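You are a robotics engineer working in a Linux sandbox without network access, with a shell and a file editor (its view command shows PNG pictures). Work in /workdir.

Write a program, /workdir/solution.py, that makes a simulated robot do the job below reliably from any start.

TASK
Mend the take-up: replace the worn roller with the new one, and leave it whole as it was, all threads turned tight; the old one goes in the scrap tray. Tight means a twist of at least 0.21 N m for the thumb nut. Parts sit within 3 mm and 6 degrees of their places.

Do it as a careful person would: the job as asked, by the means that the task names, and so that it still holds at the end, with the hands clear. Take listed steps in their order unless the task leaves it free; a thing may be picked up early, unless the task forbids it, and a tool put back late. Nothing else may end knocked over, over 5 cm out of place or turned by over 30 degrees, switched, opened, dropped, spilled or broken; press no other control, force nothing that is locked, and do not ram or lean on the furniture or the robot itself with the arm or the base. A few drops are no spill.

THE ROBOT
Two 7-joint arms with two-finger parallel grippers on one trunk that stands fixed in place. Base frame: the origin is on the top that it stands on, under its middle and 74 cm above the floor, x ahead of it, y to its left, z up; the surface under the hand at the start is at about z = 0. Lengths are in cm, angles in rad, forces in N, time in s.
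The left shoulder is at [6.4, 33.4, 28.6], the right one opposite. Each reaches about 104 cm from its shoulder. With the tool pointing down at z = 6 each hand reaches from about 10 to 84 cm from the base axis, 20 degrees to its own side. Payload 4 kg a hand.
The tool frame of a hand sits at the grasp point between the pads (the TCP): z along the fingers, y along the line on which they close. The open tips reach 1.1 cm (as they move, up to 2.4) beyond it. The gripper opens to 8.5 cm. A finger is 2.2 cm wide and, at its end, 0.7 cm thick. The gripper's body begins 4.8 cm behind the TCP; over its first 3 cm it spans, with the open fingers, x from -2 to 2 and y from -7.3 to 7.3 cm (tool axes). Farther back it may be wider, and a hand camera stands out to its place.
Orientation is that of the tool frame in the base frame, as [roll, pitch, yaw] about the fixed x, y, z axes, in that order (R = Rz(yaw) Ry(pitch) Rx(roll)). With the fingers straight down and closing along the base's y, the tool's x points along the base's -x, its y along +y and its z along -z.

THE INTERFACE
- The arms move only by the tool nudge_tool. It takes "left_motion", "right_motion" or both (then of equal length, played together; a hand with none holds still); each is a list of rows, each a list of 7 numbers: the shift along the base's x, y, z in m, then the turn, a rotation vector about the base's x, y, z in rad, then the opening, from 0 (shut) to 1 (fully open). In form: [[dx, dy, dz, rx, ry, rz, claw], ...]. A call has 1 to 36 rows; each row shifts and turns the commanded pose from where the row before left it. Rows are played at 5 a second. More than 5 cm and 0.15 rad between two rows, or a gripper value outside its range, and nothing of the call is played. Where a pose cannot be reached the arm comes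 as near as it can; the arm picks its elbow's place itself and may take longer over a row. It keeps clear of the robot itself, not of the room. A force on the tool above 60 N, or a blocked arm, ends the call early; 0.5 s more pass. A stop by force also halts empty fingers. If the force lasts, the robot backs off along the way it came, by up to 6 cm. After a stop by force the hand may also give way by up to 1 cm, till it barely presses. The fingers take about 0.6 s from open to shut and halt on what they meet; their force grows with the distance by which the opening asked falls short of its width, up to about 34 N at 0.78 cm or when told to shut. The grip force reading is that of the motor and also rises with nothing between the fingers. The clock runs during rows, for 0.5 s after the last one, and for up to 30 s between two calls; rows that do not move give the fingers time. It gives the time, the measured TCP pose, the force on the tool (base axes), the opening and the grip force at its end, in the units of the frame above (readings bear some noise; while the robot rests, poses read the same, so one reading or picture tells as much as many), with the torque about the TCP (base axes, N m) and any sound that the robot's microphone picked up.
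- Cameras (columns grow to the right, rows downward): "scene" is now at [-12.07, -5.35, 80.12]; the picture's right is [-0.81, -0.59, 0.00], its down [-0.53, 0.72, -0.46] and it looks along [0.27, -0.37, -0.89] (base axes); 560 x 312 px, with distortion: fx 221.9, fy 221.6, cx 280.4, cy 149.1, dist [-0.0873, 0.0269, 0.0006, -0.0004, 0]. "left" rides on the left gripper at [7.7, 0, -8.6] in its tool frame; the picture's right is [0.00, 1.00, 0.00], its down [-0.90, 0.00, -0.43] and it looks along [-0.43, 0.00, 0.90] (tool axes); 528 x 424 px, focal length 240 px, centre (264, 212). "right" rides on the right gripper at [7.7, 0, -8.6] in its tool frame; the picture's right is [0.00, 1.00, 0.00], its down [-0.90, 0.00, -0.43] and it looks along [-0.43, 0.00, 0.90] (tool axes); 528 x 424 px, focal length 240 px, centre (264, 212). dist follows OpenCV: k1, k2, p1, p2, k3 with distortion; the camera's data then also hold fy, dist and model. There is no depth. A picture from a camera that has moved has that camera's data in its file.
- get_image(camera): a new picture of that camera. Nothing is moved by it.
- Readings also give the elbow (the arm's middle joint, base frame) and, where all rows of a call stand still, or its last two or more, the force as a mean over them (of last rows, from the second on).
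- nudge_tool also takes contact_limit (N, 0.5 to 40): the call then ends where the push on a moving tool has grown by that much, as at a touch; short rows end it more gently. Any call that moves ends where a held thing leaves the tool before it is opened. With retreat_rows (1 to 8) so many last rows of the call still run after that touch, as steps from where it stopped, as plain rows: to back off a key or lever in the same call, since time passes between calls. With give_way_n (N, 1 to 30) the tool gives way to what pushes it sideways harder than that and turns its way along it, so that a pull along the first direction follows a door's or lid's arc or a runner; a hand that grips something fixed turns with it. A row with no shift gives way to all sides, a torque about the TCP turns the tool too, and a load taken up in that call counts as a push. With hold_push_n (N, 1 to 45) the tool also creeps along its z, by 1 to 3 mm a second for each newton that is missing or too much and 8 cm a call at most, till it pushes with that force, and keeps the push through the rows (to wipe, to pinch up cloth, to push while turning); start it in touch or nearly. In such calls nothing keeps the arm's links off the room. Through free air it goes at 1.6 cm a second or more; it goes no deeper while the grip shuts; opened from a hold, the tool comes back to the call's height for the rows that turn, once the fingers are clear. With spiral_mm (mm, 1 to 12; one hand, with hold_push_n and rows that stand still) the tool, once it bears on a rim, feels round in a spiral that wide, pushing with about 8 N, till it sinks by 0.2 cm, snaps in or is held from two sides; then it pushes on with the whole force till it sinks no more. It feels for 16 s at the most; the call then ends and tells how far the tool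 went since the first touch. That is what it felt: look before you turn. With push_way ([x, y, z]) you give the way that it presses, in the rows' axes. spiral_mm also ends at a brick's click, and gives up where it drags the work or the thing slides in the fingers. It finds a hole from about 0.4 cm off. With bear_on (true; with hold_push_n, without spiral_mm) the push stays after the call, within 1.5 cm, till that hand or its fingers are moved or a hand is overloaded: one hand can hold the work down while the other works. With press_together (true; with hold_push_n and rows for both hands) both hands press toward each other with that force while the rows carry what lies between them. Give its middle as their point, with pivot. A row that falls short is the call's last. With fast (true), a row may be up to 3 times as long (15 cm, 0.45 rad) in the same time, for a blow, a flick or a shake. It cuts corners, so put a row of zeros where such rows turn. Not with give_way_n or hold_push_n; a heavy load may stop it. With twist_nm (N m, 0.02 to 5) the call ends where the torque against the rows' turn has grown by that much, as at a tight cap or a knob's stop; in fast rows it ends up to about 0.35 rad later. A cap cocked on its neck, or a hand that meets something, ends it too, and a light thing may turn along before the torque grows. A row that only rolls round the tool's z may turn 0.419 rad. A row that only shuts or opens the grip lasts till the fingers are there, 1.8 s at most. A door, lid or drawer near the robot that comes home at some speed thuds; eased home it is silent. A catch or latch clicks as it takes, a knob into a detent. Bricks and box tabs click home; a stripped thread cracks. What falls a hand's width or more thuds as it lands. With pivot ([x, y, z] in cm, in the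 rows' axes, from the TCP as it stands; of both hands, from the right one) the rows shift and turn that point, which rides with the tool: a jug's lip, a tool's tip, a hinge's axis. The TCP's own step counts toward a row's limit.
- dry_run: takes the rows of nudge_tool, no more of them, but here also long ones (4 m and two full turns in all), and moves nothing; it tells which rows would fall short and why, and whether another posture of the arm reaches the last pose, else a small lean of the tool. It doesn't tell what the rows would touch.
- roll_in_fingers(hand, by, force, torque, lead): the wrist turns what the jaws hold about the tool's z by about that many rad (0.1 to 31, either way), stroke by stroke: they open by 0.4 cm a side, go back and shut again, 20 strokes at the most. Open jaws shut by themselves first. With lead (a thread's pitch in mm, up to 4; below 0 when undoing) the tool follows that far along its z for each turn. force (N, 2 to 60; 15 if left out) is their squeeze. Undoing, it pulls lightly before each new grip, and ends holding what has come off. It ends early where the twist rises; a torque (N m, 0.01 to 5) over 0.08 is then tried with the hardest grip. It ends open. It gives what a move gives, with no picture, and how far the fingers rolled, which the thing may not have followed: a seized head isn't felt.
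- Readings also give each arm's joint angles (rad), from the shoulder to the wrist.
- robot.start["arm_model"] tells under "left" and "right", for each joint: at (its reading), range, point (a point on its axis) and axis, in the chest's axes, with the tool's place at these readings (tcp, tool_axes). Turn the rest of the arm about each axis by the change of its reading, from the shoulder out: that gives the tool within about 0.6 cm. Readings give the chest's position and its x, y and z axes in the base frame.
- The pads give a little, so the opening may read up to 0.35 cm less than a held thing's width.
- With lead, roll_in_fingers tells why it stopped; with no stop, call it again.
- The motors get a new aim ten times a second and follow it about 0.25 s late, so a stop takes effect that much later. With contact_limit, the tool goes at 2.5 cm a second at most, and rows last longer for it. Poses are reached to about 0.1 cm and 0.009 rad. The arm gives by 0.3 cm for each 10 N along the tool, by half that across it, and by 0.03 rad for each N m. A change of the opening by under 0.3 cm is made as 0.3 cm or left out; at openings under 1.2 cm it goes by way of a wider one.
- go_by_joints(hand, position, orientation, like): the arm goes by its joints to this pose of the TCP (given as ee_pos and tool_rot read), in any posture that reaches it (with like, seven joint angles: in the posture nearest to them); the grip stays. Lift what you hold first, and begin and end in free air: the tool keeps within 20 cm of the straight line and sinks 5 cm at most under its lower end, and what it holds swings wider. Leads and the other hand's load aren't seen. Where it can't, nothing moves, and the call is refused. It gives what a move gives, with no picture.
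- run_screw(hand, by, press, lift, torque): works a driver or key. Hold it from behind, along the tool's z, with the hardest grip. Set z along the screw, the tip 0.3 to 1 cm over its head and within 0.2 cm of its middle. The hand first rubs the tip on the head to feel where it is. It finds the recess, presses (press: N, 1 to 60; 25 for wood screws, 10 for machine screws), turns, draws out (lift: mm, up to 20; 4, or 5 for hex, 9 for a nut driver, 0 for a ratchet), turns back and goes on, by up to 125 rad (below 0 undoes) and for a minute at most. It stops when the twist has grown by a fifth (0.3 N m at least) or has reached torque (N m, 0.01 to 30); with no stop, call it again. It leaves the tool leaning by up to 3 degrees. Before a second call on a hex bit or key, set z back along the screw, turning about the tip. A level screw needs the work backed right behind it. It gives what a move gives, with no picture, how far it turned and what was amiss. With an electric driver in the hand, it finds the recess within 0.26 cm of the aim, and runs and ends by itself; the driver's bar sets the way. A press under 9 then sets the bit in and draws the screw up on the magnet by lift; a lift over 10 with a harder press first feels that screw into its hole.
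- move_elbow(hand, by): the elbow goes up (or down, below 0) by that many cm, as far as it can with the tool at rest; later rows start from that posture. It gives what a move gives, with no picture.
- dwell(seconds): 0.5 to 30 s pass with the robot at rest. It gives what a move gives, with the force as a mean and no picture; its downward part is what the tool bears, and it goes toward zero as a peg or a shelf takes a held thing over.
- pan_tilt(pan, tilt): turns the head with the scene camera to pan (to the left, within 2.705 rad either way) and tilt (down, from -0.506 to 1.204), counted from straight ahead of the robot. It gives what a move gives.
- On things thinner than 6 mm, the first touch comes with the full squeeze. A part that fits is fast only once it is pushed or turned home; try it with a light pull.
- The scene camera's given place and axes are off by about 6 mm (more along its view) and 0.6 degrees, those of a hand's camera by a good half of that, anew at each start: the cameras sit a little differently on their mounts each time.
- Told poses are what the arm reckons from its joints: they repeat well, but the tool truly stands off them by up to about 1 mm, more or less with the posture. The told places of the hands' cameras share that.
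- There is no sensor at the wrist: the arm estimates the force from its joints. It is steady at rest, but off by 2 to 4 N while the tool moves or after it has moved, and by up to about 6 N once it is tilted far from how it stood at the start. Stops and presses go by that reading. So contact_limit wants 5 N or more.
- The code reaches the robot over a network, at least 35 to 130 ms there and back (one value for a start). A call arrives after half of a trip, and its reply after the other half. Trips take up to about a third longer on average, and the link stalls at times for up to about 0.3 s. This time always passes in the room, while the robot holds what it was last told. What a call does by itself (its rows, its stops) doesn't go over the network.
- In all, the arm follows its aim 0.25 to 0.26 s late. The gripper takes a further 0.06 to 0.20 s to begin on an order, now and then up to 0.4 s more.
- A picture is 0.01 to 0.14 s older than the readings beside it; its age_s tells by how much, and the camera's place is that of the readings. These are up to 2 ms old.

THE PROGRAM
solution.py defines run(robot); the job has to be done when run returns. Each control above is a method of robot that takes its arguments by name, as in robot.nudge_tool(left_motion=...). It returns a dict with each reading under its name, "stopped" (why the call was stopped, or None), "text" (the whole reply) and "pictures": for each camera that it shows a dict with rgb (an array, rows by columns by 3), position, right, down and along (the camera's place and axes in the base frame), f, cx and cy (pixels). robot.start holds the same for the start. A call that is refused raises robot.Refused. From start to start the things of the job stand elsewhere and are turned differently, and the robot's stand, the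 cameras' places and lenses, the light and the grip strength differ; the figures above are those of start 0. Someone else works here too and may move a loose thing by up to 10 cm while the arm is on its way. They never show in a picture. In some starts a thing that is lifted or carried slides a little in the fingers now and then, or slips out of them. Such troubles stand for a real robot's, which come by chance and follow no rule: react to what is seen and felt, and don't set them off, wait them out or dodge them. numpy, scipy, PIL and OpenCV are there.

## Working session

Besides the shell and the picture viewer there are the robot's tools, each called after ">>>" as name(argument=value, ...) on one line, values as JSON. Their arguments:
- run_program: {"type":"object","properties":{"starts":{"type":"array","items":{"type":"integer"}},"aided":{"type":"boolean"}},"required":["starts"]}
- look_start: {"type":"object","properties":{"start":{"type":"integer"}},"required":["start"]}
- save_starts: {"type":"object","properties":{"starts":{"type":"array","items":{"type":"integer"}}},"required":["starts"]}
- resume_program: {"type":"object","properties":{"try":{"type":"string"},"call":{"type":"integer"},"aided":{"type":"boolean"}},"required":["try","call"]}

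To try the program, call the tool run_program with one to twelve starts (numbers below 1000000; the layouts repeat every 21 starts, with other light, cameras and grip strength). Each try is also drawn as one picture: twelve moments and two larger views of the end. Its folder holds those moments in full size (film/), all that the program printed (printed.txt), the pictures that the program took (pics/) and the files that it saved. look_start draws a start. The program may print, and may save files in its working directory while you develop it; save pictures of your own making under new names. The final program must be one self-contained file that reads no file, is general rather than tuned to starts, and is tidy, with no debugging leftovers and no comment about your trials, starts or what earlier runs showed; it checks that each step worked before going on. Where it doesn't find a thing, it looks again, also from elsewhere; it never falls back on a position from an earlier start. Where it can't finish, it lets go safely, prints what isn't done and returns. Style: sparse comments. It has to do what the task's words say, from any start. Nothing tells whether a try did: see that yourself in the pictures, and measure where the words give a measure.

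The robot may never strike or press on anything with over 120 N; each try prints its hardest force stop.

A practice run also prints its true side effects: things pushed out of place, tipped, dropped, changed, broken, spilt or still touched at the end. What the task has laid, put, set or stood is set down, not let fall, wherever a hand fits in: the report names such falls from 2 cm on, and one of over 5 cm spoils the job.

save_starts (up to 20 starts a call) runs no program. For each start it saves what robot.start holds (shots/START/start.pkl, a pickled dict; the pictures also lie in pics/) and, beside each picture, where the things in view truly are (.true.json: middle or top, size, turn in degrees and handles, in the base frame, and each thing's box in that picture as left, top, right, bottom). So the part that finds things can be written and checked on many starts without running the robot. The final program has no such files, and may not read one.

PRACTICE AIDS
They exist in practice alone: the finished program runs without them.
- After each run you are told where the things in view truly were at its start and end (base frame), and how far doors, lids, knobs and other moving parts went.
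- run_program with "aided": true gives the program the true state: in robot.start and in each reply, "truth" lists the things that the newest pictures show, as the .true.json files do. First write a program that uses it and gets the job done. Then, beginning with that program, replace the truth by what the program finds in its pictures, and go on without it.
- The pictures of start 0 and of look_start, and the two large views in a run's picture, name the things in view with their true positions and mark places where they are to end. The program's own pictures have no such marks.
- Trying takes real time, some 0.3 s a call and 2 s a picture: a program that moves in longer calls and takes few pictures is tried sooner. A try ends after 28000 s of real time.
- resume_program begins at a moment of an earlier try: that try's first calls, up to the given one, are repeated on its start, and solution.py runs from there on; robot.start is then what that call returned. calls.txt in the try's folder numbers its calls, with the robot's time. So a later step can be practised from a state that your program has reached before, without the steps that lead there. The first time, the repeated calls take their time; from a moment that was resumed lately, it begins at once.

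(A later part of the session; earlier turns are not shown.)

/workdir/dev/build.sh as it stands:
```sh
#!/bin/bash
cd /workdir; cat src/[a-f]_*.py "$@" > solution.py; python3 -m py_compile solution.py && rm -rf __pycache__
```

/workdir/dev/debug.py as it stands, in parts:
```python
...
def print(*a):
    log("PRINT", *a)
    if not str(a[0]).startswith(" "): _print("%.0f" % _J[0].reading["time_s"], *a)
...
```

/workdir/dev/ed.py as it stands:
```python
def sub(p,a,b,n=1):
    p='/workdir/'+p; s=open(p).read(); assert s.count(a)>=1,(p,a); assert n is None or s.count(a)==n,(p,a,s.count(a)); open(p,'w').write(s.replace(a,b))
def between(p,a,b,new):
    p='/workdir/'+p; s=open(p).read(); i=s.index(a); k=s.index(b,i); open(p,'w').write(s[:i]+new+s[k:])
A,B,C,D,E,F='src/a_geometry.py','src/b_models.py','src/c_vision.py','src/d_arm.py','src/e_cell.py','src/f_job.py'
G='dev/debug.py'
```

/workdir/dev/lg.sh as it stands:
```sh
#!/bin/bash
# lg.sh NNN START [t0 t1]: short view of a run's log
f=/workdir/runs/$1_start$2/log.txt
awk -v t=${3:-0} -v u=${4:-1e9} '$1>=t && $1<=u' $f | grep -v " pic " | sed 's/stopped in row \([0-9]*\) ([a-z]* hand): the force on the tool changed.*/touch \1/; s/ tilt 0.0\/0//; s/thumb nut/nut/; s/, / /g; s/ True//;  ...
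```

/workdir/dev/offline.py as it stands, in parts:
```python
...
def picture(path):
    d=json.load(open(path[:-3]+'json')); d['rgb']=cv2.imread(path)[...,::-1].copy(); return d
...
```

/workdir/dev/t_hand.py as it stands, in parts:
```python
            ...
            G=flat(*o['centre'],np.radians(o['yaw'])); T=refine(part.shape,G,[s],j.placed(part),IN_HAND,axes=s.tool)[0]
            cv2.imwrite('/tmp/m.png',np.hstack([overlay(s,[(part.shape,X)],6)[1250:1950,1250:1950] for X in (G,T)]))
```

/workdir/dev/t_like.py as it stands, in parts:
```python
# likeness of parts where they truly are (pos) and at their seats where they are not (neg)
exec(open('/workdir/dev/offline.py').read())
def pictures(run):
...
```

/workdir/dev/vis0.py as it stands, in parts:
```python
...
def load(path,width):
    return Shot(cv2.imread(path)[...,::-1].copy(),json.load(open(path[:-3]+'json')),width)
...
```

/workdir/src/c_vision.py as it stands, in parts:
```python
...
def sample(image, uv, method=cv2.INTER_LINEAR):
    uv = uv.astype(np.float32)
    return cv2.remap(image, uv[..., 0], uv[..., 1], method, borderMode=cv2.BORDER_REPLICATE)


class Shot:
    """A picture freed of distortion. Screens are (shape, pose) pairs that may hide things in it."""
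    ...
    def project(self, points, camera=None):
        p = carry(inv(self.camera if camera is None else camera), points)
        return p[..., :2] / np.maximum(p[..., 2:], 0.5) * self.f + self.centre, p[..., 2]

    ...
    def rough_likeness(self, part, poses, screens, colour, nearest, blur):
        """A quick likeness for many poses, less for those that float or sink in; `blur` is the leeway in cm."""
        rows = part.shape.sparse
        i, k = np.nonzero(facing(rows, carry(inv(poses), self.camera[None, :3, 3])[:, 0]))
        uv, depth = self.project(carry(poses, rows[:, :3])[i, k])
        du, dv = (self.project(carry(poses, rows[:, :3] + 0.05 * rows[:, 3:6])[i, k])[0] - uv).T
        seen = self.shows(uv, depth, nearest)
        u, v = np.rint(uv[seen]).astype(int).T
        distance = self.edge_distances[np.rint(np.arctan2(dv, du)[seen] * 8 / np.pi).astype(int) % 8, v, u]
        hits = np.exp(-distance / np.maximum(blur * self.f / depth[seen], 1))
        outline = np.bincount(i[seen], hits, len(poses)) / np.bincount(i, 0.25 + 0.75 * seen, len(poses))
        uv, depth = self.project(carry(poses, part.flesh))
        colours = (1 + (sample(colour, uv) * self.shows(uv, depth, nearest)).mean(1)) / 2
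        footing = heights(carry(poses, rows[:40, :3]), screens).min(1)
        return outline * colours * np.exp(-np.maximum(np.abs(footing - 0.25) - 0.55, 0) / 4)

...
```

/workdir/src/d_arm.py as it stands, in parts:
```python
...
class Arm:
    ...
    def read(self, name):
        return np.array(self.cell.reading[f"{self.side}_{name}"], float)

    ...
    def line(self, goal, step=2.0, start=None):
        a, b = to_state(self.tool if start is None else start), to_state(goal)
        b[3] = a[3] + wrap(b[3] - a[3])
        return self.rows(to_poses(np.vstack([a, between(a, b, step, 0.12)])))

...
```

```bash
cd /workdir; cat > /tmp/e4.py <<'E'
exec(open('dev/ed.py').read())
sub(C,'''/ np.bincount(i, 0.25 + 0.75 * seen, len(poses))''','''/ (np.bincount(i, 0.25 + 0.75 * seen, len(poses)) + 1e-9)''')
E
python /tmp/e4.py; dev/lg.sh 037 45 860 1110 | cut -c1-170 | head -70; for s in 45 54; do grep "track new roller" runs/037_start$s/log.txt | tail -1; done; grep -h UNTWIST runs/037*/log.txt
```

```text
 862.4  track first nut L0.85 at [30.1 -24.1 1.1] err [0.05 -0.07 0.0] yaw -0.7 
 866.6  track first nut L0.82 at [30.1 -24.1 1.1] err [0.08 -0.09 0.0] yaw -0.7 
 873.4  lift 3.2 38.7
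 873.4 call 433 stopped in row 5 (left hand): the held thing left the tool[]
 874.9 TROUBLE call 433 the first nut slipped out of the fingers
 874.9 PRINT Trying again: the first nut slipped out of the fingers.
 878.9  track first nut False L0.00 at [30.1 -24.0 14.8] err [7.9 5.4 13.73] yaw 4.4 tilt 0.1/180 
 878.9  traces ['0.88 [22.0 -29.0 1.0] -1.0' '0.88 [22.0 -29.0 1.0] -1.0' '0.88 [22.0 -29.0 1.0] -1.0']
 878.9  retire right [-0.64 0.53 0.15 0.92 -0.08 1.7 0.24] [1.0 1.0 -0.0]
 898.2  traces ['0.78 [22.0 -29.0 1.0] -1.0' '0.77 [22.0 -29.0 1.0] -1.0' '0.77 [22.0 -29.0 1.0] -1.0']
 898.2  HUNT first nut at [22.2 -29.4 1.1] err [0.03 -0.03 0.0] yaw -0.2 tilt 180.0/180  
 898.2 PLAN call 441 first nut left tilt 45.0 to [28.0 -36.0 1.5] None 2
 898.2  retire right [-0.64 0.53 0.15 0.92 -0.08 1.7 0.24] [1.0 1.0 -0.0]
 928.0  track first nut L0.81 at [22.0 -29.5 1.1] err [-0.15 -0.14 0.0] yaw -0.2 tilt 180.0/180 
 933.4  track first nut L0.82 at [22.2 -29.5 1.1] err [-0.04 -0.05 0.0] yaw -0.2 tilt 180.0/180 
 940.2  lift 3.2 38.7
 949.3  track first nut L0.80 at [28.0 -36.1 3.4] err [0.02 -0.12 -0.31] yaw -2.1 tilt 91.5/90 rel [-0.36 -0.09 2.5]
 956.8  lower [0.02 -0.08 -0.15] [-1.8 -0.7 2.7]
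 961.0  track first nut False L0.35 at [28.0 -36.1 1.3] err [-1.18 1.12 -0.26] yaw -1.3 tilt 90.1/90 
 961.0 TROUBLE call 465 the first nut did not stay where it was put
 961.0 PRINT Trying again: the first nut did not stay where it was put.
 964.2  track first nut False L0.40 at [28.0 -36.1 1.3] err [-1.18 1.12 -0.26] yaw -1.3 tilt 90.1/90 
 964.2  traces ['0.85 [29.0 -37.0 1.0] -0.0' '0.85 [29.0 -37.0 1.0] -0.0' '0.85 [29.0 -37.0 1.0] -0.0']
 964.2  retire right [-0.64 0.53 0.15 0.92 -0.08 1.7 0.24] [1.0 1.0 -0.0]
 984.2  traces ['0.92 [29.0 -37.0 1.0] -0.0' '0.92 [29.0 -37.0 1.0] -0.0' '0.92 [29.0 -37.0 1.0] -0.0']
 984.2  HUNT first nut at [29.2 -37.2 1.5] err [0.05 0.01 -0.11] yaw -0.3 tilt 90.0/90  
 984.2 PLAN call 471 first nut right tilt 55.0 to [38.0 -46.0 1.1] None 1
1003.8 call 474  []
1005.8  retire left [0.91 0.6 0.38 0.81 -0.21 1.76 -0.11] [-2.0 -2.0 -0.0]
1012.6  track first nut L0.92 at [29.3 -37.1 1.5] err [0.11 0.13 -0.11] yaw -0.9 tilt 90.0/90 
1017.8  track first nut L0.93 at [29.3 -37.1 1.5] err [0.1 0.12 -0.11] yaw -1.2 tilt 90.0/90 
1024.4  lift 3.16 39.0
1036.9  track first nut L0.91 at [38.0 -46.0 3.8] err [0.11 0.08 0.08] yaw -6.6 tilt 0.3/0 rel [-0.1 0.06 1.91]
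1038.5 call 494 touch 7
1040.4  lower [-0.0 0.0 0.11] [0.1 1.1 -0.7]
1044.2  track first nut L0.91 at [38.0 -46.1 1.1] err [-0.0 -0.0 0.0] yaw -6.1 
1044.2 PLAN call 498 first nut right tilt 0.0 to [40.0 -24.0 1.1] None 
1044.2  retire left [0.91 0.6 0.38 0.81 -0.21 1.76 -0.11] [-2.0 -2.0 -0.0]
1060.5  track first nut L0.87 at [38.0 -46.0 1.1] err [0.03 0.06 0.0] yaw -6.1 
1065.7  track first nut L0.87 at [38.0 -46.1 1.1] err [0.02 0.02 0.0] yaw -6.1 
1073.0  lift 3.16 38.4
1078.3  track first nut L0.92 at [40.2 -24.0 3.5] err [0.17 0.06 -0.06] yaw -9.3 tilt 1.5/1 rel [-0.14 0.1 1.83]
1080.1 call 517 touch 10
1082.7  lower [0.01 0.03 -0.04] [-0.3 -1.5 1.0]
1086.4  track first nut L0.89 at [39.9 -23.9 1.1] err [0.06 0.05 0.0] yaw -8.9 
1086.4 PLAN call 521 first nut left tilt 0.0 to [19.7 -19.3 13.3] take-up 
1093.0  retire right [-0.7 0.54 0.02 0.89 -0.01 1.72 0.2] [-0.0 -0.0 0.0]
1097.9  track first nut L0.90 at [39.9 -24.0 1.1] err [0.1 -0.0 0.0] yaw -8.9 
1102.1  track first nut L0.85 at [39.9 -24.0 1.1] err [0.11 -0.02 0.0] yaw -8.9 
1109.7  lift 3.16 38.8
 589.1  track new roller True L0.88 at [12.6, -17.0, 3.7] err [0.12, -0.04, 0.0] yaw -0.6 tilt 0.0/0 rel [0.0, 0.0, 3.7, 0.0, 0.0, 0.0]
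 619.9  track new roller True L0.89 at [14.1, -17.7, 3.7] err [-0.02, 0.17, 0.0] yaw 0.7 tilt 0.0/0 rel [0.0, 0.0, 3.7, -0.0, -0.0, -0.0]
  39.3 UNTWIST right [-0.39, 0.04, -0.2, 1.52, 0.01, 1.58, -0.01] [38.0, -39.0, 40.0]
```

```bash
cd /workdir; dev/build.sh; wc -l solution.py; tail -5 solution.py
```

```text
1844 solution.py
    for arm in job.arms:
        try:
            job.stand_down(arm)
        except (Trouble, robot.Refused) as trouble:
            print(f"The {arm.side} arm did not get back to its rest: {trouble}.")
```

>>> run_program(starts=[107,108,109,110,111,112,113,114,115,116,117,118])

```text
start 107: the program ran to its end; ended at 1063 s after 575 calls; force stops 0; side effects: none; picture: runs/038_start107/film.png
truly, at the start (base frame, cm): take-up frame middle [14.4, -8.2, 6.5], turned -74.0 degrees; new roller middle [2.3, -46.4, 2.1], turned -102.0 degrees; steel roller middle [14.4, -8.2, 7.9], turned -74.0 degrees; bridge bar middle [14.4, -8.2, 10.7], turned -74.0 degrees; thumb nut middle [12.3, -1.0, 12.4], turned -74.0 degrees; thumb nut middle [16.5, -15.4, 12.4], turned -74.0 degrees; worn roller middle [14.4, -8.2, 3.7], turned -74.0 degrees; scrap tray top [25.8, -51.0, 0.4], turned -90.0 degrees; take-up leaflet middle [49.6, -18.9, 13.3], turned -84.0 degrees; scrap tray middle [25.8, -51.0, 1.4], turned -90.0 degrees
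truly, at the end (base frame, cm): take-up frame middle [14.4, -8.2, 6.5], turned -73.0 degrees; new roller middle [14.3, -8.2, 3.7], turned -73.0 degrees; steel roller middle [14.3, -8.2, 7.9], turned -73.0 degrees; bridge bar middle [14.4, -8.2, 10.7], turned -73.0 degrees; thumb nut middle [12.2, -1.0, 12.4], turned 49.0 degrees; thumb nut middle [16.5, -15.4, 12.4], turned -56.0 degrees; worn roller middle [25.9, -51.0, 2.5], turned 90.0 degrees; scrap tray top [25.8, -51.0, 0.4], turned -90.0 degrees; take-up leaflet middle [49.6, -18.9, 13.3], turned -84.0 degrees; scrap tray middle [25.8, -51.0, 1.4], turned -90.0 degrees
Trying again: the worn roller is not where it was.
The take-up is mended.

start 108: the program ran to its end; ended at 1128 s after 564 calls; force stops 0; side effects: none; picture: runs/038_start108/film.png
truly, at the start (base frame, cm): take-up frame middle [12.5, -17.0, 6.5], turned -17.0 degrees; new roller middle [25.0, -54.7, 2.1], turned -37.0 degrees; steel roller middle [12.5, -17.0, 7.9], turned -17.0 degrees; bridge bar middle [12.5, -17.0, 10.7], turned -17.0 degrees; thumb nut middle [5.3, -14.7, 12.4], turned -17.0 degrees; thumb nut middle [19.7, -19.2, 12.4], turned -17.0 degrees; worn roller middle [12.5, -17.0, 3.7], turned -17.0 degrees; scrap tray top [47.2, -39.0, 0.4], turned -45.0 degrees; take-up leaflet middle [48.5, -5.9, 13.3], turned -50.0 degrees; scrap tray middle [47.2, -39.0, 1.4], turned -45.0 degrees
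truly, at the end (base frame, cm): take-up frame middle [12.5, -17.0, 6.5], turned -17.0 degrees; new roller middle [12.6, -17.0, 3.7], turned -17.0 degrees; steel roller middle [12.5, -16.9, 7.9], turned -17.0 degrees; bridge bar middle [12.5, -17.0, 10.7], turned -17.0 degrees; thumb nut middle [5.3, -14.7, 12.4], turned 90.0 degrees; thumb nut middle [19.7, -19.2, 12.4], turned 89.0 degrees; worn roller middle [47.3, -39.1, 2.5], turned -45.0 degrees; scrap tray top [47.2, -39.0, 0.4], turned -45.0 degrees; take-up leaflet middle [48.5, -5.9, 13.3], turned -50.0 degrees; scrap tray middle [47.2, -39.0, 1.4], turned -45.0 degrees
Trying again: the bridge bar is not where it was.
The take-up is mended.

start 109: the program ran to its end; ended at 778 s after 361 calls; force stops 0; side effects: none; picture: runs/038_start109/film.png
truly, at the start (base frame, cm): take-up frame middle [13.3, -16.7, 6.5], turned -16.0 degrees; new roller middle [38.0, -45.9, 2.1], turned -32.0 degrees; steel roller middle [13.3, -16.7, 7.9], turned -16.0 degrees; bridge bar middle [13.3, -16.7, 10.7], turned -16.0 degrees; thumb nut middle [6.1, -14.7, 12.4], turned -16.0 degrees; thumb nut middle [20.5, -18.8, 12.4], turned -16.0 degrees; scrap tray top [47.2, -39.0, 0.4], turned -45.0 degrees; take-up leaflet middle [51.6, -16.9, 13.3], turned -43.0 degrees; scrap tray middle [47.2, -39.0, 1.4], turned -45.0 degrees
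truly, at the end (base frame, cm): take-up frame middle [13.3, -16.8, 6.5], turned -16.0 degrees; steel roller middle [13.4, -16.8, 7.9], turned -16.0 degrees; bridge bar middle [31.2, 12.0, 0.6], turned -40.0 degrees; thumb nut middle [23.9, -5.9, 1.1], turned -155.0 degrees; thumb nut middle [30.1, -20.0, 1.1], turned 76.0 degrees; worn roller middle [47.4, -39.1, 2.5], turned -45.0 degrees; scrap tray top [47.2, -39.0, 0.4], turned -45.0 degrees; take-up leaflet middle [51.6, -16.9, 13.3], turned -43.0 degrees
Trying again: the bridge bar is not where it was.
Stopped: no arm can take the bridge bar where it has to go. Not done: put in the bridge bar; screw the second thumb nut on tight; screw the first thumb nut on tight.

start 110: the program ran to its end; ended at 1048 s after 560 calls; force stops 0; side effects: none; picture: runs/038_start110/film.png
truly, at the start (base frame, cm): take-up frame middle [14.5, -19.7, 6.5], turned -65.0 degrees; new roller middle [31.3, -46.5, 2.1], turned -20.0 degrees; steel roller middle [14.5, -19.7, 7.9], turned -65.0 degrees; bridge bar middle [14.5, -19.7, 10.7], turned -65.0 degrees; thumb nut middle [11.4, -12.9, 12.4], turned -65.0 degrees; thumb nut middle [17.6, -26.5, 12.4], turned -65.0 degrees; worn roller middle [14.5, -19.7, 3.7], turned -65.0 degrees; scrap tray top [47.2, -39.0, 0.4], turned -45.0 degrees; take-up leaflet middle [48.0, -5.5, 13.3], turned -39.0 degrees; scrap tray middle [47.2, -39.0, 1.4], turned -45.0 degrees
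truly, at the end (base frame, cm): take-up frame middle [14.5, -19.7, 6.5], turned -65.0 degrees; new roller middle [14.5, -19.8, 3.7], turned -66.0 degrees; steel roller middle [14.5, -19.7, 7.9], turned -66.0 degrees; bridge bar middle [14.5, -19.7, 10.7], turned -66.0 degrees; thumb nut middle [11.4, -12.9, 12.4], turned -48.0 degrees; thumb nut middle [17.6, -26.6, 12.4], turned 84.0 degrees; worn roller middle [47.2, -39.0, 2.5], turned -45.0 degrees; scrap tray top [47.2, -39.0, 0.4], turned -45.0 degrees; take-up leaflet middle [48.0, -5.5, 13.3], turned -39.0 degrees
Trying again: the worn roller is not where it was.
The take-up is mended.

start 111: the program ran to its end; ended at 1077 s after 579 calls; force stops 0; side effects: none; picture: runs/038_start111/film.png
truly, at the start (base frame, cm): take-up frame middle [12.8, -19.1, 6.5], turned -56.0 degrees; new roller middle [20.9, -42.7, 2.1], turned -65.0 degrees; steel roller middle [12.8, -19.1, 7.9], turned -56.0 degrees; bridge bar middle [12.8, -19.1, 10.7], turned -56.0 degrees; thumb nut middle [8.6, -12.9, 12.4], turned -56.0 degrees; thumb nut middle [17.0, -25.3, 12.4], turned -56.0 degrees; worn roller middle [12.8, -19.1, 3.7], turned -56.0 degrees; scrap tray top [47.2, -39.0, 0.4], turned -45.0 degrees; take-up leaflet middle [51.6, -18.4, 13.3], turned -48.0 degrees; scrap tray middle [47.2, -39.0, 1.4], turned -45.0 degrees
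truly, at the end (base frame, cm): take-up frame middle [12.8, -19.1, 6.5], turned -56.0 degrees; new roller middle [12.8, -19.1, 3.7], turned -56.0 degrees; steel roller middle [12.8, -19.1, 7.9], turned -56.0 degrees; bridge bar middle [12.8, -19.1, 10.7], turned -56.0 degrees; thumb nut middle [8.7, -12.9, 12.4], turned 45.0 degrees; thumb nut middle [17.0, -25.3, 12.4], turned -87.0 degrees; worn roller middle [47.3, -39.0, 2.5], turned -45.0 degrees; scrap tray top [47.2, -39.0, 0.4], turned -45.0 degrees; take-up leaflet middle [51.6, -18.4, 13.3], turned -48.0 degrees; scrap tray middle [47.2, -39.0, 1.4], turned -45.0 degrees
Trying again: the worn roller is not where it was.
The take-up is mended.

start 112: the program ran to its end; ended at 1023 s after 567 calls; force stops 0; side effects: none; picture: runs/038_start112/film.png
truly, at the start (base frame, cm): take-up frame middle [10.0, -15.5, 6.5], turned -65.0 degrees; new roller middle [18.4, -47.8, 2.1], turned -27.0 degrees; steel roller middle [10.0, -15.5, 7.9], turned -65.0 degrees; bridge bar middle [10.0, -15.5, 10.7], turned -65.0 degrees; thumb nut middle [6.8, -8.7, 12.4], turned -65.0 degrees; thumb nut middle [13.2, -22.3, 12.4], turned -65.0 degrees; worn roller middle [10.0, -15.5, 3.7], turned -65.0 degrees; scrap tray top [47.2, -39.0, 0.4], turned -45.0 degrees; take-up leaflet middle [44.4, -4.1, 13.3], turned -38.0 degrees; scrap tray middle [47.2, -39.0, 1.4], turned -45.0 degrees
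truly, at the end (base frame, cm): take-up frame middle [10.0, -15.4, 6.5], turned -66.0 degrees; new roller middle [9.9, -15.4, 3.7], turned -66.0 degrees; steel roller middle [10.0, -15.4, 7.9], turned -66.0 degrees; bridge bar middle [10.0, -15.4, 10.7], turned -66.0 degrees; thumb nut middle [6.9, -8.6, 12.4], turned 38.0 degrees; thumb nut middle [13.1, -22.3, 12.4], turned -34.0 degrees; worn roller middle [47.2, -39.0, 2.5], turned -45.0 degrees; scrap tray top [47.2, -39.0, 0.4], turned -45.0 degrees; take-up leaflet middle [44.4, -4.1, 13.3], turned -38.0 degrees; scrap tray middle [47.2, -39.0, 1.4], turned -45.0 degrees
The take-up is mended.

start 113: the program ran to its end; ended at 1051 s after 513 calls; force stops 0; side effects: none; picture: runs/038_start113/film.png
truly, at the start (base frame, cm): take-up frame middle [14.5, 6.1, 6.5], turned -72.0 degrees; new roller middle [4.9, -13.9, 2.1], turned -109.0 degrees; steel roller middle [14.5, 6.1, 7.9], turned -72.0 degrees; bridge bar middle [14.5, 6.1, 10.7], turned -72.0 degrees; thumb nut middle [12.2, 13.2, 12.4], turned -72.0 degrees; thumb nut middle [16.8, -1.0, 12.4], turned -72.0 degrees; worn roller middle [14.5, 6.1, 3.7], turned -72.0 degrees; scrap tray top [25.8, -31.0, 0.4], turned -90.0 degrees; take-up leaflet middle [52.1, -0.7, 13.3], turned -89.0 degrees; scrap tray middle [25.8, -31.0, 1.4], turned -90.0 degrees
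truly, at the end (base frame, cm): take-up frame middle [14.6, 6.1, 6.5], turned -72.0 degrees; new roller middle [14.6, 6.1, 3.7], turned -72.0 degrees; steel roller middle [14.6, 6.1, 7.9], turned -71.0 degrees; bridge bar middle [14.6, 6.1, 10.7], turned -72.0 degrees; thumb nut middle [12.2, 13.2, 12.4], turned -48.0 degrees; thumb nut middle [17.0, -1.0, 12.4], turned -49.0 degrees; worn roller middle [25.8, -31.0, 2.5], turned -90.0 degrees; scrap tray top [25.8, -31.0, 0.4], turned -90.0 degrees; scrap tray middle [25.8, -31.0, 1.4], turned -90.0 degrees
Trying again: the new roller is not where it was.
Trying again: the steel roller slipped out of the fingers.
The take-up is mended.

start 114: the program ran to its end; ended at 1075 s after 506 calls; force stops 0; side effects: none; picture: runs/038_start114/film.png
truly, at the start (base frame, cm): take-up frame middle [14.8, -18.3, 6.5], turned -35.0 degrees; new roller middle [29.5, -49.3, 2.1], turned -33.0 degrees; steel roller middle [14.8, -18.3, 7.9], turned -35.0 degrees; bridge bar middle [14.8, -18.3, 10.7], turned -35.0 degrees; thumb nut middle [8.7, -14.0, 12.4], turned -35.0 degrees; thumb nut middle [20.9, -22.7, 12.4], turned -35.0 degrees; scrap tray top [47.2, -39.0, 0.4], turned -45.0 degrees; take-up leaflet middle [43.3, -7.5, 13.3], turned -38.0 degrees; scrap tray middle [47.2, -39.0, 1.4], turned -45.0 degrees
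truly, at the end (base frame, cm): take-up frame middle [14.8, -18.3, 6.5], turned -35.0 degrees; new roller middle [14.7, -18.3, 3.7], turned -36.0 degrees; steel roller middle [14.8, -18.2, 7.9], turned -36.0 degrees; bridge bar middle [14.8, -18.4, 10.7], turned -35.0 degrees; thumb nut middle [8.7, -13.9, 12.4], turned 71.0 degrees; thumb nut middle [20.9, -22.6, 12.4], turned 67.0 degrees; worn roller middle [47.3, -39.0, 2.5], turned -45.0 degrees; scrap tray top [47.2, -39.0, 0.4], turned -45.0 degrees; take-up leaflet middle [43.3, -7.5, 13.3], turned -38.0 degrees
The take-up is mended.

start 115: the program ran to its end; ended at 1031 s after 577 calls; force stops 0; side effects: none; picture: runs/038_start115/film.png
truly, at the start (base frame, cm): take-up frame middle [14.4, -17.7, 6.5], turned -76.0 degrees; new roller middle [26.6, -34.4, 2.1], turned -7.0 degrees; steel roller middle [14.4, -17.7, 7.9], turned -76.0 degrees; bridge bar middle [14.4, -17.7, 10.7], turned -76.0 degrees; thumb nut middle [12.6, -10.4, 12.4], turned -76.0 degrees; thumb nut middle [16.3, -25.0, 12.4], turned -76.0 degrees; worn roller middle [14.4, -17.7, 3.7], turned -76.0 degrees; scrap tray top [47.2, -39.0, 0.4], turned -45.0 degrees; take-up leaflet middle [51.6, -14.7, 13.3], turned -40.0 degrees; scrap tray middle [47.2, -39.0, 1.4], turned -45.0 degrees
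truly, at the end (base frame, cm): take-up frame middle [14.5, -17.7, 6.5], turned -76.0 degrees; new roller middle [14.4, -17.7, 3.7], turned -76.0 degrees; steel roller middle [14.4, -17.7, 7.9], turned -76.0 degrees; bridge bar middle [14.4, -17.7, 10.7], turned -76.0 degrees; thumb nut middle [12.6, -10.4, 12.4], turned 40.0 degrees; thumb nut middle [16.3, -25.0, 13.1], turned -134.0 degrees; worn roller middle [47.3, -39.0, 2.5], turned -45.0 degrees; scrap tray top [47.2, -39.0, 0.4], turned -45.0 degrees; take-up leaflet middle [51.6, -14.7, 13.3], turned -40.0 degrees
Trying again: the left arm cannot get at the first thumb nut.
Trying again: the left arm cannot get at the first thumb nut.
Trying again: the left arm cannot get at the first thumb nut.
Trying again: the left arm cannot get at the first thumb nut.
Trying again: the left arm cannot get at the first thumb nut.
Trying again: the left arm cannot get at the first thumb nut.
Stopped: there is no room to turn the first thumb nut. Not done: screw the first thumb nut on tight.

start 116: the program ran to its end; ended at 1092 s after 497 calls; force stops 0; side effects: none; picture: runs/038_start116/film.png
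truly, at the start (base frame, cm): take-up frame middle [15.0, -19.7, 6.5], turned -49.0 degrees; new roller middle [22.7, -42.8, 2.1], turned -26.0 degrees; steel roller middle [15.0, -19.7, 7.9], turned -49.0 degrees; bridge bar middle [15.0, -19.7, 10.7], turned -49.0 degrees; thumb nut middle [10.1, -14.0, 12.4], turned -49.0 degrees; thumb nut middle [19.9, -25.4, 12.4], turned -49.0 degrees; worn roller middle [15.0, -19.7, 3.7], turned -49.0 degrees; scrap tray top [47.2, -39.0, 0.4], turned -45.0 degrees; take-up leaflet middle [45.1, -4.8, 13.3], turned -48.0 degrees; scrap tray middle [47.2, -39.0, 1.4], turned -45.0 degrees
truly, at the end (base frame, cm): take-up frame middle [15.0, -19.7, 6.5], turned -49.0 degrees; new roller middle [15.0, -19.7, 3.7], turned -49.0 degrees; steel roller middle [15.0, -19.7, 7.9], turned -49.0 degrees; bridge bar middle [15.0, -19.7, 10.7], turned -49.0 degrees; thumb nut middle [10.1, -14.0, 12.4], turned -34.0 degrees; thumb nut middle [19.9, -25.4, 12.4], turned 55.0 degrees; worn roller middle [47.3, -39.0, 2.5], turned -45.0 degrees; scrap tray top [47.2, -39.0, 0.4], turned -45.0 degrees; take-up leaflet middle [45.1, -4.8, 13.3], turned -48.0 degrees
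Trying again: the second thumb nut is not where it was.
The take-up is mended.

start 117: the program ran to its end; ended at 1062 s after 507 calls; force stops 0; side effects: none; picture: runs/038_start117/film.png
truly, at the start (base frame, cm): take-up frame middle [14.1, -17.8, 6.5], turned -32.0 degrees; new roller middle [21.0, -48.5, 2.1], turned -62.0 degrees; steel roller middle [14.1, -17.8, 7.9], turned -32.0 degrees; bridge bar middle [14.1, -17.8, 10.7], turned -32.0 degrees; thumb nut middle [7.7, -13.9, 12.4], turned -32.0 degrees; thumb nut middle [20.5, -21.8, 12.4], turned -32.0 degrees; worn roller middle [14.1, -17.8, 3.7], turned -32.0 degrees; scrap tray top [47.2, -39.0, 0.4], turned -45.0 degrees; take-up leaflet middle [45.4, -8.4, 13.3], turned -52.0 degrees; scrap tray middle [47.2, -39.0, 1.4], turned -45.0 degrees
truly, at the end (base frame, cm): take-up frame middle [14.1, -17.8, 6.5], turned -32.0 degrees; steel roller middle [14.1, -17.8, 7.9], turned -32.0 degrees; bridge bar middle [14.1, -17.7, 10.7], turned -32.0 degrees; thumb nut middle [7.7, -13.8, 12.4], turned 67.0 degrees; thumb nut middle [20.5, -21.8, 12.4], turned 65.0 degrees; worn roller middle [47.2, -39.0, 2.5], turned 135.0 degrees; scrap tray top [47.2, -39.0, 0.4], turned -45.0 degrees; take-up leaflet middle [45.4, -8.4, 13.3], turned -52.0 degrees
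The take-up is mended.

start 118: the program ran to its end; ended at 1416 s after 641 calls; force stops 0; side effects: none; picture: runs/038_start118/film.png
truly, at the start (base frame, cm): take-up frame middle [12.8, -15.2, 6.5], turned -42.0 degrees; new roller middle [20.7, -42.6, 2.1], turned -18.0 degrees; steel roller middle [12.8, -15.2, 7.9], turned -42.0 degrees; bridge bar middle [12.8, -15.2, 10.7], turned -42.0 degrees; thumb nut middle [7.2, -10.2, 12.4], turned -42.0 degrees; thumb nut middle [18.4, -20.2, 12.4], turned -42.0 degrees; scrap tray top [47.2, -39.0, 0.4], turned -45.0 degrees; take-up leaflet middle [41.0, -5.4, 13.3], turned -40.0 degrees; scrap tray middle [47.2, -39.0, 1.4], turned -45.0 degrees
truly, at the end (base frame, cm): take-up frame middle [12.9, -15.1, 6.5], turned -42.0 degrees; new roller middle [12.8, -15.2, 3.7], turned -42.0 degrees; steel roller middle [12.9, -15.2, 7.9], turned -42.0 degrees; bridge bar middle [12.9, -15.2, 10.7], turned -42.0 degrees; thumb nut middle [7.3, -10.1, 12.4], turned 146.0 degrees; thumb nut middle [18.4, -20.1, 12.4], turned 68.0 degrees; worn roller middle [47.3, -39.0, 2.5], turned -45.0 degrees; scrap tray top [47.2, -39.0, 0.4], turned -45.0 degrees; take-up leaflet middle [41.0, -5.4, 13.3], turned -40.0 degrees
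Trying again: the second thumb nut slipped out of the fingers.
Trying again: the second thumb nut slipped out of the fingers.
Trying again: the second thumb nut slipped out of the fingers.
The take-up is mended.
```

```bash
cd /workdir; cp solution.py /tmp/final_038.py; dev/build.sh dev/debug.py
```

```text
(no output)
```

>>> run_program(starts=[109,115,118], aided=true)

```text
start 109: the program ran to its end; ended at 1227 s after 622 calls; force stops 0; side effects: none; picture: runs/039_start109/film.png
truly, at the start (base frame, cm): take-up frame middle [13.3, -16.7, 6.5], turned -16.0 degrees; new roller middle [38.0, -45.9, 2.1], turned -32.0 degrees; steel roller middle [13.3, -16.7, 7.9], turned -16.0 degrees; bridge bar middle [13.3, -16.7, 10.7], turned -16.0 degrees; thumb nut middle [6.1, -14.7, 12.4], turned -16.0 degrees; thumb nut middle [20.5, -18.8, 12.4], turned -16.0 degrees; scrap tray top [47.2, -39.0, 0.4], turned -45.0 degrees; take-up leaflet middle [51.6, -16.9, 13.3], turned -43.0 degrees; scrap tray middle [47.2, -39.0, 1.4], turned -45.0 degrees
truly, at the end (base frame, cm): take-up frame middle [13.3, -16.7, 6.5], turned -16.0 degrees; new roller middle [13.3, -16.8, 3.7], turned -16.0 degrees; steel roller middle [13.4, -16.7, 7.9], turned -16.0 degrees; bridge bar middle [13.3, -16.7, 10.7], turned -16.0 degrees; thumb nut middle [6.1, -14.6, 12.4], turned 90.0 degrees; thumb nut middle [20.5, -18.9, 12.4], turned -6.0 degrees; worn roller middle [47.3, -39.1, 2.5], turned -45.0 degrees; scrap tray top [47.2, -39.0, 0.4], turned -45.0 degrees; take-up leaflet middle [51.6, -16.9, 13.3], turned -43.0 degrees
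517 Trying again: the new roller slipped out of the fingers.
688 Trying again: the bridge bar is not where it was.
768 Trying again: the bridge bar slipped out of the fingers.
817 Trying again: the bridge bar is not where it was.
834 Trying again: the fingers missed the bridge bar.
1220 The take-up is mended.

start 115: the program ran to its end; ended at 1023 s after 558 calls; force stops 0; side effects: none; picture: runs/039_start115/film.png
truly, at the start (base frame, cm): take-up frame middle [14.4, -17.7, 6.5], turned -76.0 degrees; new roller middle [26.6, -34.4, 2.1], turned -7.0 degrees; steel roller middle [14.4, -17.7, 7.9], turned -76.0 degrees; bridge bar middle [14.4, -17.7, 10.7], turned -76.0 degrees; thumb nut middle [12.6, -10.4, 12.4], turned -76.0 degrees; thumb nut middle [16.3, -25.0, 12.4], turned -76.0 degrees; worn roller middle [14.4, -17.7, 3.7], turned -76.0 degrees; scrap tray top [47.2, -39.0, 0.4], turned -45.0 degrees; take-up leaflet middle [51.6, -14.7, 13.3], turned -40.0 degrees; scrap tray middle [47.2, -39.0, 1.4], turned -45.0 degrees
truly, at the end (base frame, cm): take-up frame middle [14.4, -17.7, 6.5], turned -76.0 degrees; new roller middle [14.4, -17.7, 3.7], turned -76.0 degrees; steel roller middle [14.4, -17.7, 7.9], turned -76.0 degrees; bridge bar middle [14.4, -17.7, 10.7], turned -76.0 degrees; thumb nut middle [12.6, -10.4, 12.4], turned 29.0 degrees; thumb nut middle [16.2, -25.0, 12.4], turned -47.0 degrees; worn roller middle [47.5, -39.3, 2.5], turned -45.0 degrees; scrap tray top [47.2, -39.0, 0.4], turned -45.0 degrees; take-up leaflet middle [51.6, -14.7, 13.3], turned -40.0 degrees
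1018 The take-up is mended.

start 118: the program ran to its end; ended at 1044 s after 497 calls; force stops 0; side effects: none; picture: runs/039_start118/film.png
truly, at the start (base frame, cm): take-up frame middle [12.8, -15.2, 6.5], turned -42.0 degrees; new roller middle [20.7, -42.6, 2.1], turned -18.0 degrees; steel roller middle [12.8, -15.2, 7.9], turned -42.0 degrees; bridge bar middle [12.8, -15.2, 10.7], turned -42.0 degrees; thumb nut middle [7.2, -10.2, 12.4], turned -42.0 degrees; thumb nut middle [18.4, -20.2, 12.4], turned -42.0 degrees; scrap tray top [47.2, -39.0, 0.4], turned -45.0 degrees; take-up leaflet middle [41.0, -5.4, 13.3], turned -40.0 degrees; scrap tray middle [47.2, -39.0, 1.4], turned -45.0 degrees
truly, at the end (base frame, cm): take-up frame middle [12.8, -15.1, 6.5], turned -42.0 degrees; new roller middle [12.8, -15.2, 3.7], turned -42.0 degrees; steel roller middle [12.9, -15.2, 7.9], turned -42.0 degrees; bridge bar middle [12.8, -15.2, 10.7], turned -42.0 degrees; thumb nut middle [7.3, -10.1, 12.4], turned 68.0 degrees; thumb nut middle [18.4, -20.2, 12.4], turned -21.0 degrees; worn roller middle [47.3, -39.1, 2.5], turned -45.0 degrees; scrap tray top [47.2, -39.0, 0.4], turned -45.0 degrees; take-up leaflet middle [41.0, -5.4, 13.3], turned -40.0 degrees
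414 Trying again: the steel roller did not go down into its place.
500 Trying again: the worn roller is not where it was.
1039 The take-up is mended.
```

>>> save_starts(starts=[200,201,202,203,204,205,206,207,208,209,210,211,212,213,214,215,216,217,218,219])

```text
shots/200: start.pkl, pics/000_scene.true.json, pics/000_right.true.json, pics/000_left.true.json
shots/201: start.pkl, pics/000_scene.true.json, pics/000_right.true.json, pics/000_left.true.json
shots/202: start.pkl, pics/000_scene.true.json, pics/000_right.true.json, pics/000_left.true.json
shots/203: start.pkl, pics/000_scene.true.json, pics/000_right.true.json, pics/000_left.true.json
shots/204: start.pkl, pics/000_scene.true.json, pics/000_right.true.json, pics/000_left.true.json
shots/205: start.pkl, pics/000_scene.true.json, pics/000_right.true.json, pics/000_left.true.json
shots/206: start.pkl, pics/000_scene.true.json, pics/000_right.true.json, pics/000_left.true.json
shots/207: start.pkl, pics/000_scene.true.json, pics/000_right.true.json, pics/000_left.true.json
shots/208: start.pkl, pics/000_scene.true.json, pics/000_right.true.json, pics/000_left.true.json
shots/209: start.pkl, pics/000_scene.true.json, pics/000_right.true.json, pics/000_left.true.json
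shots/210: start.pkl, pics/000_scene.true.json, pics/000_right.true.json, pics/000_left.true.json
shots/211: start.pkl, pics/000_scene.true.json, pics/000_right.true.json, pics/000_left.true.json
shots/212: start.pkl, pics/000_scene.true.json, pics/000_right.true.json, pics/000_left.true.json
shots/213: start.pkl, pics/000_scene.true.json, pics/000_right.true.json, pics/000_left.true.json
shots/214: start.pkl, pics/000_scene.true.json, pics/000_right.true.json, pics/000_left.true.json
shots/215: start.pkl, pics/000_scene.true.json, pics/000_right.true.json, pics/000_left.true.json
shots/216: start.pkl, pics/000_scene.true.json, pics/000_right.true.json, pics/000_left.true.json
shots/217: start.pkl, pics/000_scene.true.json, pics/000_right.true.json, pics/000_left.true.json
shots/218: start.pkl, pics/000_scene.true.json, pics/000_right.true.json, pics/000_left.true.json
shots/219: start.pkl, pics/000_scene.true.json, pics/000_right.true.json, pics/000_left.true.json
```

```bash
cd /workdir; cat > dev/stands.py <<'E'
import json,glob,os,sys,pickle
rows={}
for d in sorted(glob.glob('/workdir/shots/*'),key=lambda d:int(os.path.basename(d))):
    st=int(os.path.basename(d)); o={}
    for c in('scene','left','right'):
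        for t in json.load(open(f'{d}/pics/000_{c}.true.json'))['things']:
            p=t.get('centre') or t.get('top'); o[t['name']]=(p[0],p[1],t['yaw'])
    rows.setdefault(st%21,{}).setdefault(o.get('take-up frame'),[]).append((st,o))
for k in sorted(rows):
    for f,v in rows[k].items():
        o={}
        for _,x in v: o.update(x)
        if len(rows[k])>1 or len(sys.argv)>1: print(k,f,o.get('scrap tray'),o.get('new roller'),o.get('take-up leaflet'),[s for s,_ in v])
E
python dev/stands.py; tail -45 runs/038_start115/calls.txt | cut -c1-100 | tr '\n' ';'
```

```text
533 992.1 s nudge_tool;534 993.5 s move_elbow;535 994.2 s nudge_tool;536 994.3 s dry_run;537 994.4 s dry_run;538 994.4 s dry_run;539 994.5 s dry_run;540 994.5 s dry_run;541 994.5 s dry_run;542 995.6 s dwell;543 995.6 s get_image;544 996.6 s dry_run;545 998.8 s nudge_tool;546 1005.4 s go_by_joints;547 1005.4 s dry_run;548 1007.6 s nudge_tool;549 1009.0 s move_elbow;550 1009.7 s nudge_tool;551 1009.8 s dry_run;552 1009.8 s dry_run;553 1009.9 s dry_run;554 1009.9 s dry_run;555 1010.0 s dry_run;556 1010.0 s dry_run;557 1011.0 s dwell;558 1011.1 s get_image;559 1012.0 s dry_run;560 1014.2 s nudge_tool;561 1020.8 s go_by_joints;562 1020.9 s dry_run;563 1023.1 s nudge_tool;564 1024.4 s move_elbow;565 1025.1 s nudge_tool;566 1025.2 s dry_run;567 1025.2 s dry_run;568 1025.3 s dry_run;569 1025.3 s dry_run;570 1025.4 s dry_run;571 1025.4 s dry_run;572 1026.5 s dwell;573 1026.5 s get_image;574 1027.5 s dry_run;575 1030.0 s nudge_tool;576 1030.0 s dry_run;577 1031.2 s nudge_tool;
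```

View /workdir/runs/038_start109/film.png

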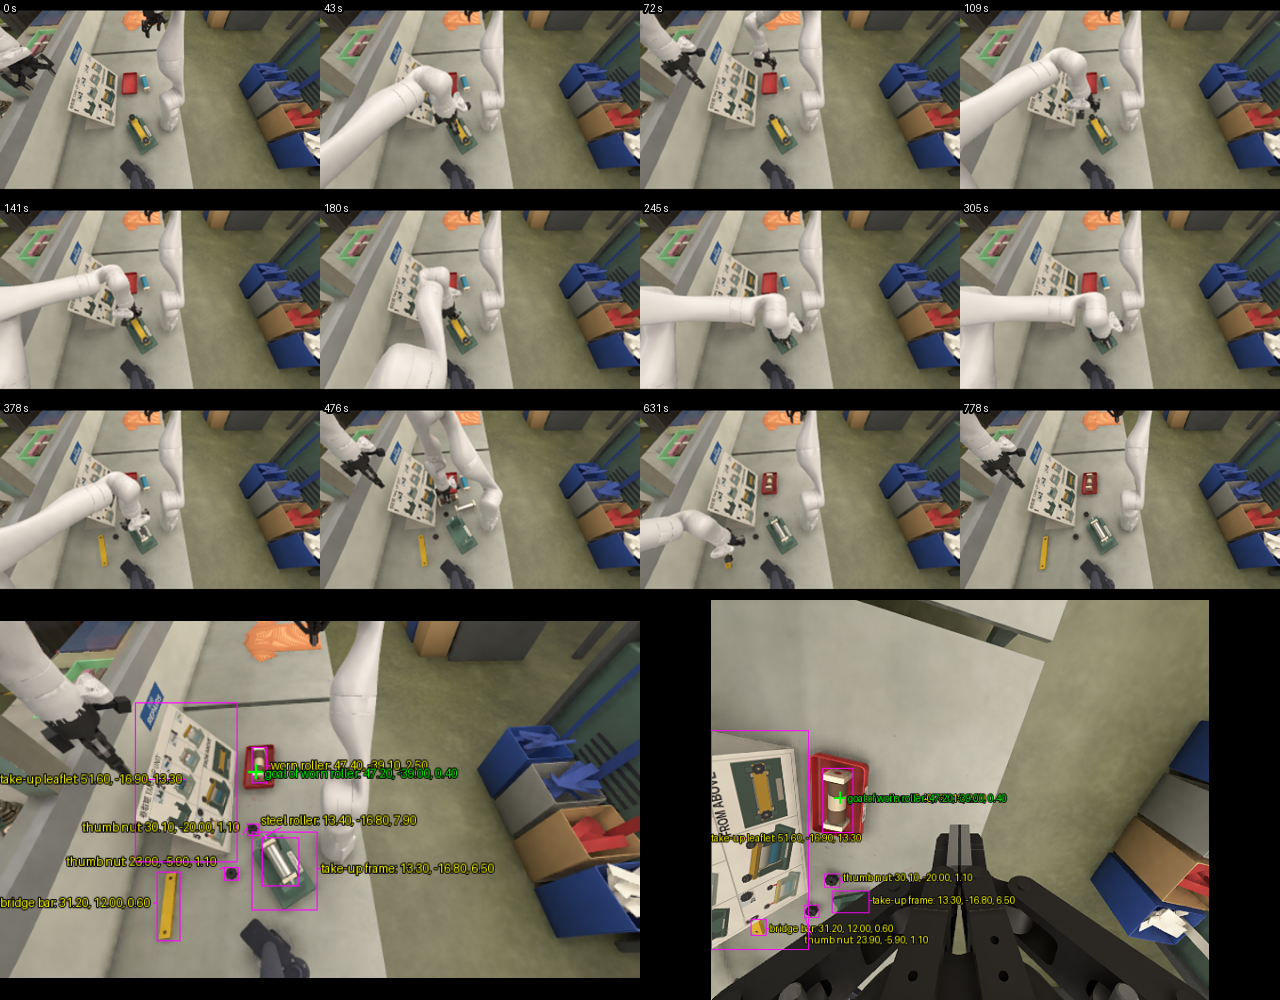

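```bash
cd /workdir; export OMP_NUM_THREADS=1; python dev/stands.py all | cut -c1-150; cat > /tmp/t7.py <<'E'
exec(open('/workdir/dev/offline.py').read())
ims=[]
for p in ['runs/038_start109','runs/038_start107','runs/038_start113','runs/038_start115','runs/037_start56','runs/037_start61']:
    d=picture(f'{p}/pics/000_scene.png'); s=Shot(d,[],I4)
    st=np.arange(-80,80,0.33); X,Y=np.meshgrid(-st+25,-st); G=np.dstack([X.T,Y.T*0+0,0*X]); G[...,1]=(-st)[None,:]
    uv,depth=s.project(G); im=sample(np.uint8(np.clip(s.tone**2-0.02,0,1)*255),uv)[...,::-1].copy()
    im[~((uv>0).all(-1)&(uv<s.size).all(-1))]=0
    for v in range(-100,110,20):
        r=int((105-v)/0.33); c=int((80-v)/0.33); cv2.line(im,(0,r),(500,r),(0,0,255),1); cv2.line(im,(c,0),(c,500),(0,0,255),1); cv2.putText(im,str(v),(2,r),0,0.4,(0,255,255)); cv2.putText(im,str(v),(c,12),0,0.4,(0,255,255))
    ims.append(im)
cv2.imwrite('/tmp/m.png',np.vstack([np.hstack(ims[:3]),np.hstack(ims[3:])]))
E
python /tmp/t7.py
```

```text
0 (11.8, -16.6, -62.0) (47.2, -39.0, -45.0) (35.6, -47.1, -80.0) (46.7, -7.3, -41.0) [0, 210]
1 (8.8, -15.3, -60.0) (47.2, -39.0, -45.0) (32.6, -40.2, -53.0) (36.6, -3.3, -47.0) [1, 211]
2 (14.4, -8.2, -74.0) (25.8, -51.0, -90.0) (2.3, -46.4, -102.0) (49.6, -18.9, -84.0) [2, 212]
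3 (12.5, -17.0, -17.0) (47.2, -39.0, -45.0) (25.0, -54.7, -37.0) (48.5, -5.9, -50.0) [3, 213]
4 (13.3, -16.7, -16.0) (47.2, -39.0, -45.0) (38.0, -45.9, -32.0) (51.6, -16.9, -43.0) [4, 214]
5 (14.5, -19.7, -65.0) (47.2, -39.0, -45.0) (31.3, -46.5, -20.0) (48.0, -5.5, -39.0) [5, 215]
6 (12.8, -19.1, -56.0) (47.2, -39.0, -45.0) (20.9, -42.7, -65.0) (51.6, -18.5, -48.0) [6, 216]
7 (10.0, -15.5, -65.0) (47.2, -39.0, -45.0) (18.4, -47.8, -27.0) (44.4, -4.1, -38.0) [7, 217]
8 (14.5, 6.1, -72.0) (25.8, -31.0, -90.0) (4.9, -13.9, -109.0) (52.1, -0.7, -89.0) [8, 218]
9 (14.8, -18.3, -35.0) (47.2, -39.0, -45.0) (29.5, -49.3, -33.0) (43.3, -7.5, -38.0) [9, 219]
10 (14.4, -17.7, -76.0) (47.2, -39.0, -45.0) (26.6, -34.4, -7.0) (51.6, -14.7, -40.0) [10]
11 (15.0, -19.7, -49.0) (47.2, -39.0, -45.0) (22.7, -42.8, -26.0) (45.1, -4.8, -48.0) [11, 200]
12 (14.1, -17.8, -32.0) (47.2, -39.0, -45.0) (21.0, -48.5, -62.0) (45.4, -8.4, -52.0) [12, 201]
13 (12.8, -15.2, -42.0) (47.2, -39.0, -45.0) (20.7, -42.6, -18.0) (41.0, -5.4, -40.0) [13, 202]
14 (11.6, -16.1, -13.0) (47.2, -39.0, -45.0) (35.3, -47.3, -24.0) (31.9, -6.3, -45.0) [14, 203]
15 (11.5, -18.8, -49.0) (47.2, -39.0, -45.0) (20.9, -50.2, -65.0) (51.1, -14.2, -50.0) [15, 204]
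16 (14.3, -21.4, -46.0) (47.2, -39.0, -45.0) (30.3, -48.4, -37.0) (34.7, -2.6, -44.0) [16, 205]
17 (9.1, -16.8, -48.0) (47.2, -39.0, -45.0) (20.0, -48.1, -78.0) (47.4, -5.1, -48.0) [17, 206]
18 (13.0, -19.5, -34.0) (47.2, -39.0, -45.0) (25.4, -37.5, -24.0) (51.0, -12.1, -50.0) [18, 207]
19 (14.5, 13.8, -75.0) (25.8, -31.0, -90.0) (3.0, -13.9, -78.0) (49.3, -1.0, -87.0) [19, 208]
20 (12.8, -18.5, -35.0) (47.2, -39.0, -45.0) (21.6, -40.7, -54.0) (48.9, -7.2, -46.0) [20, 209]
```

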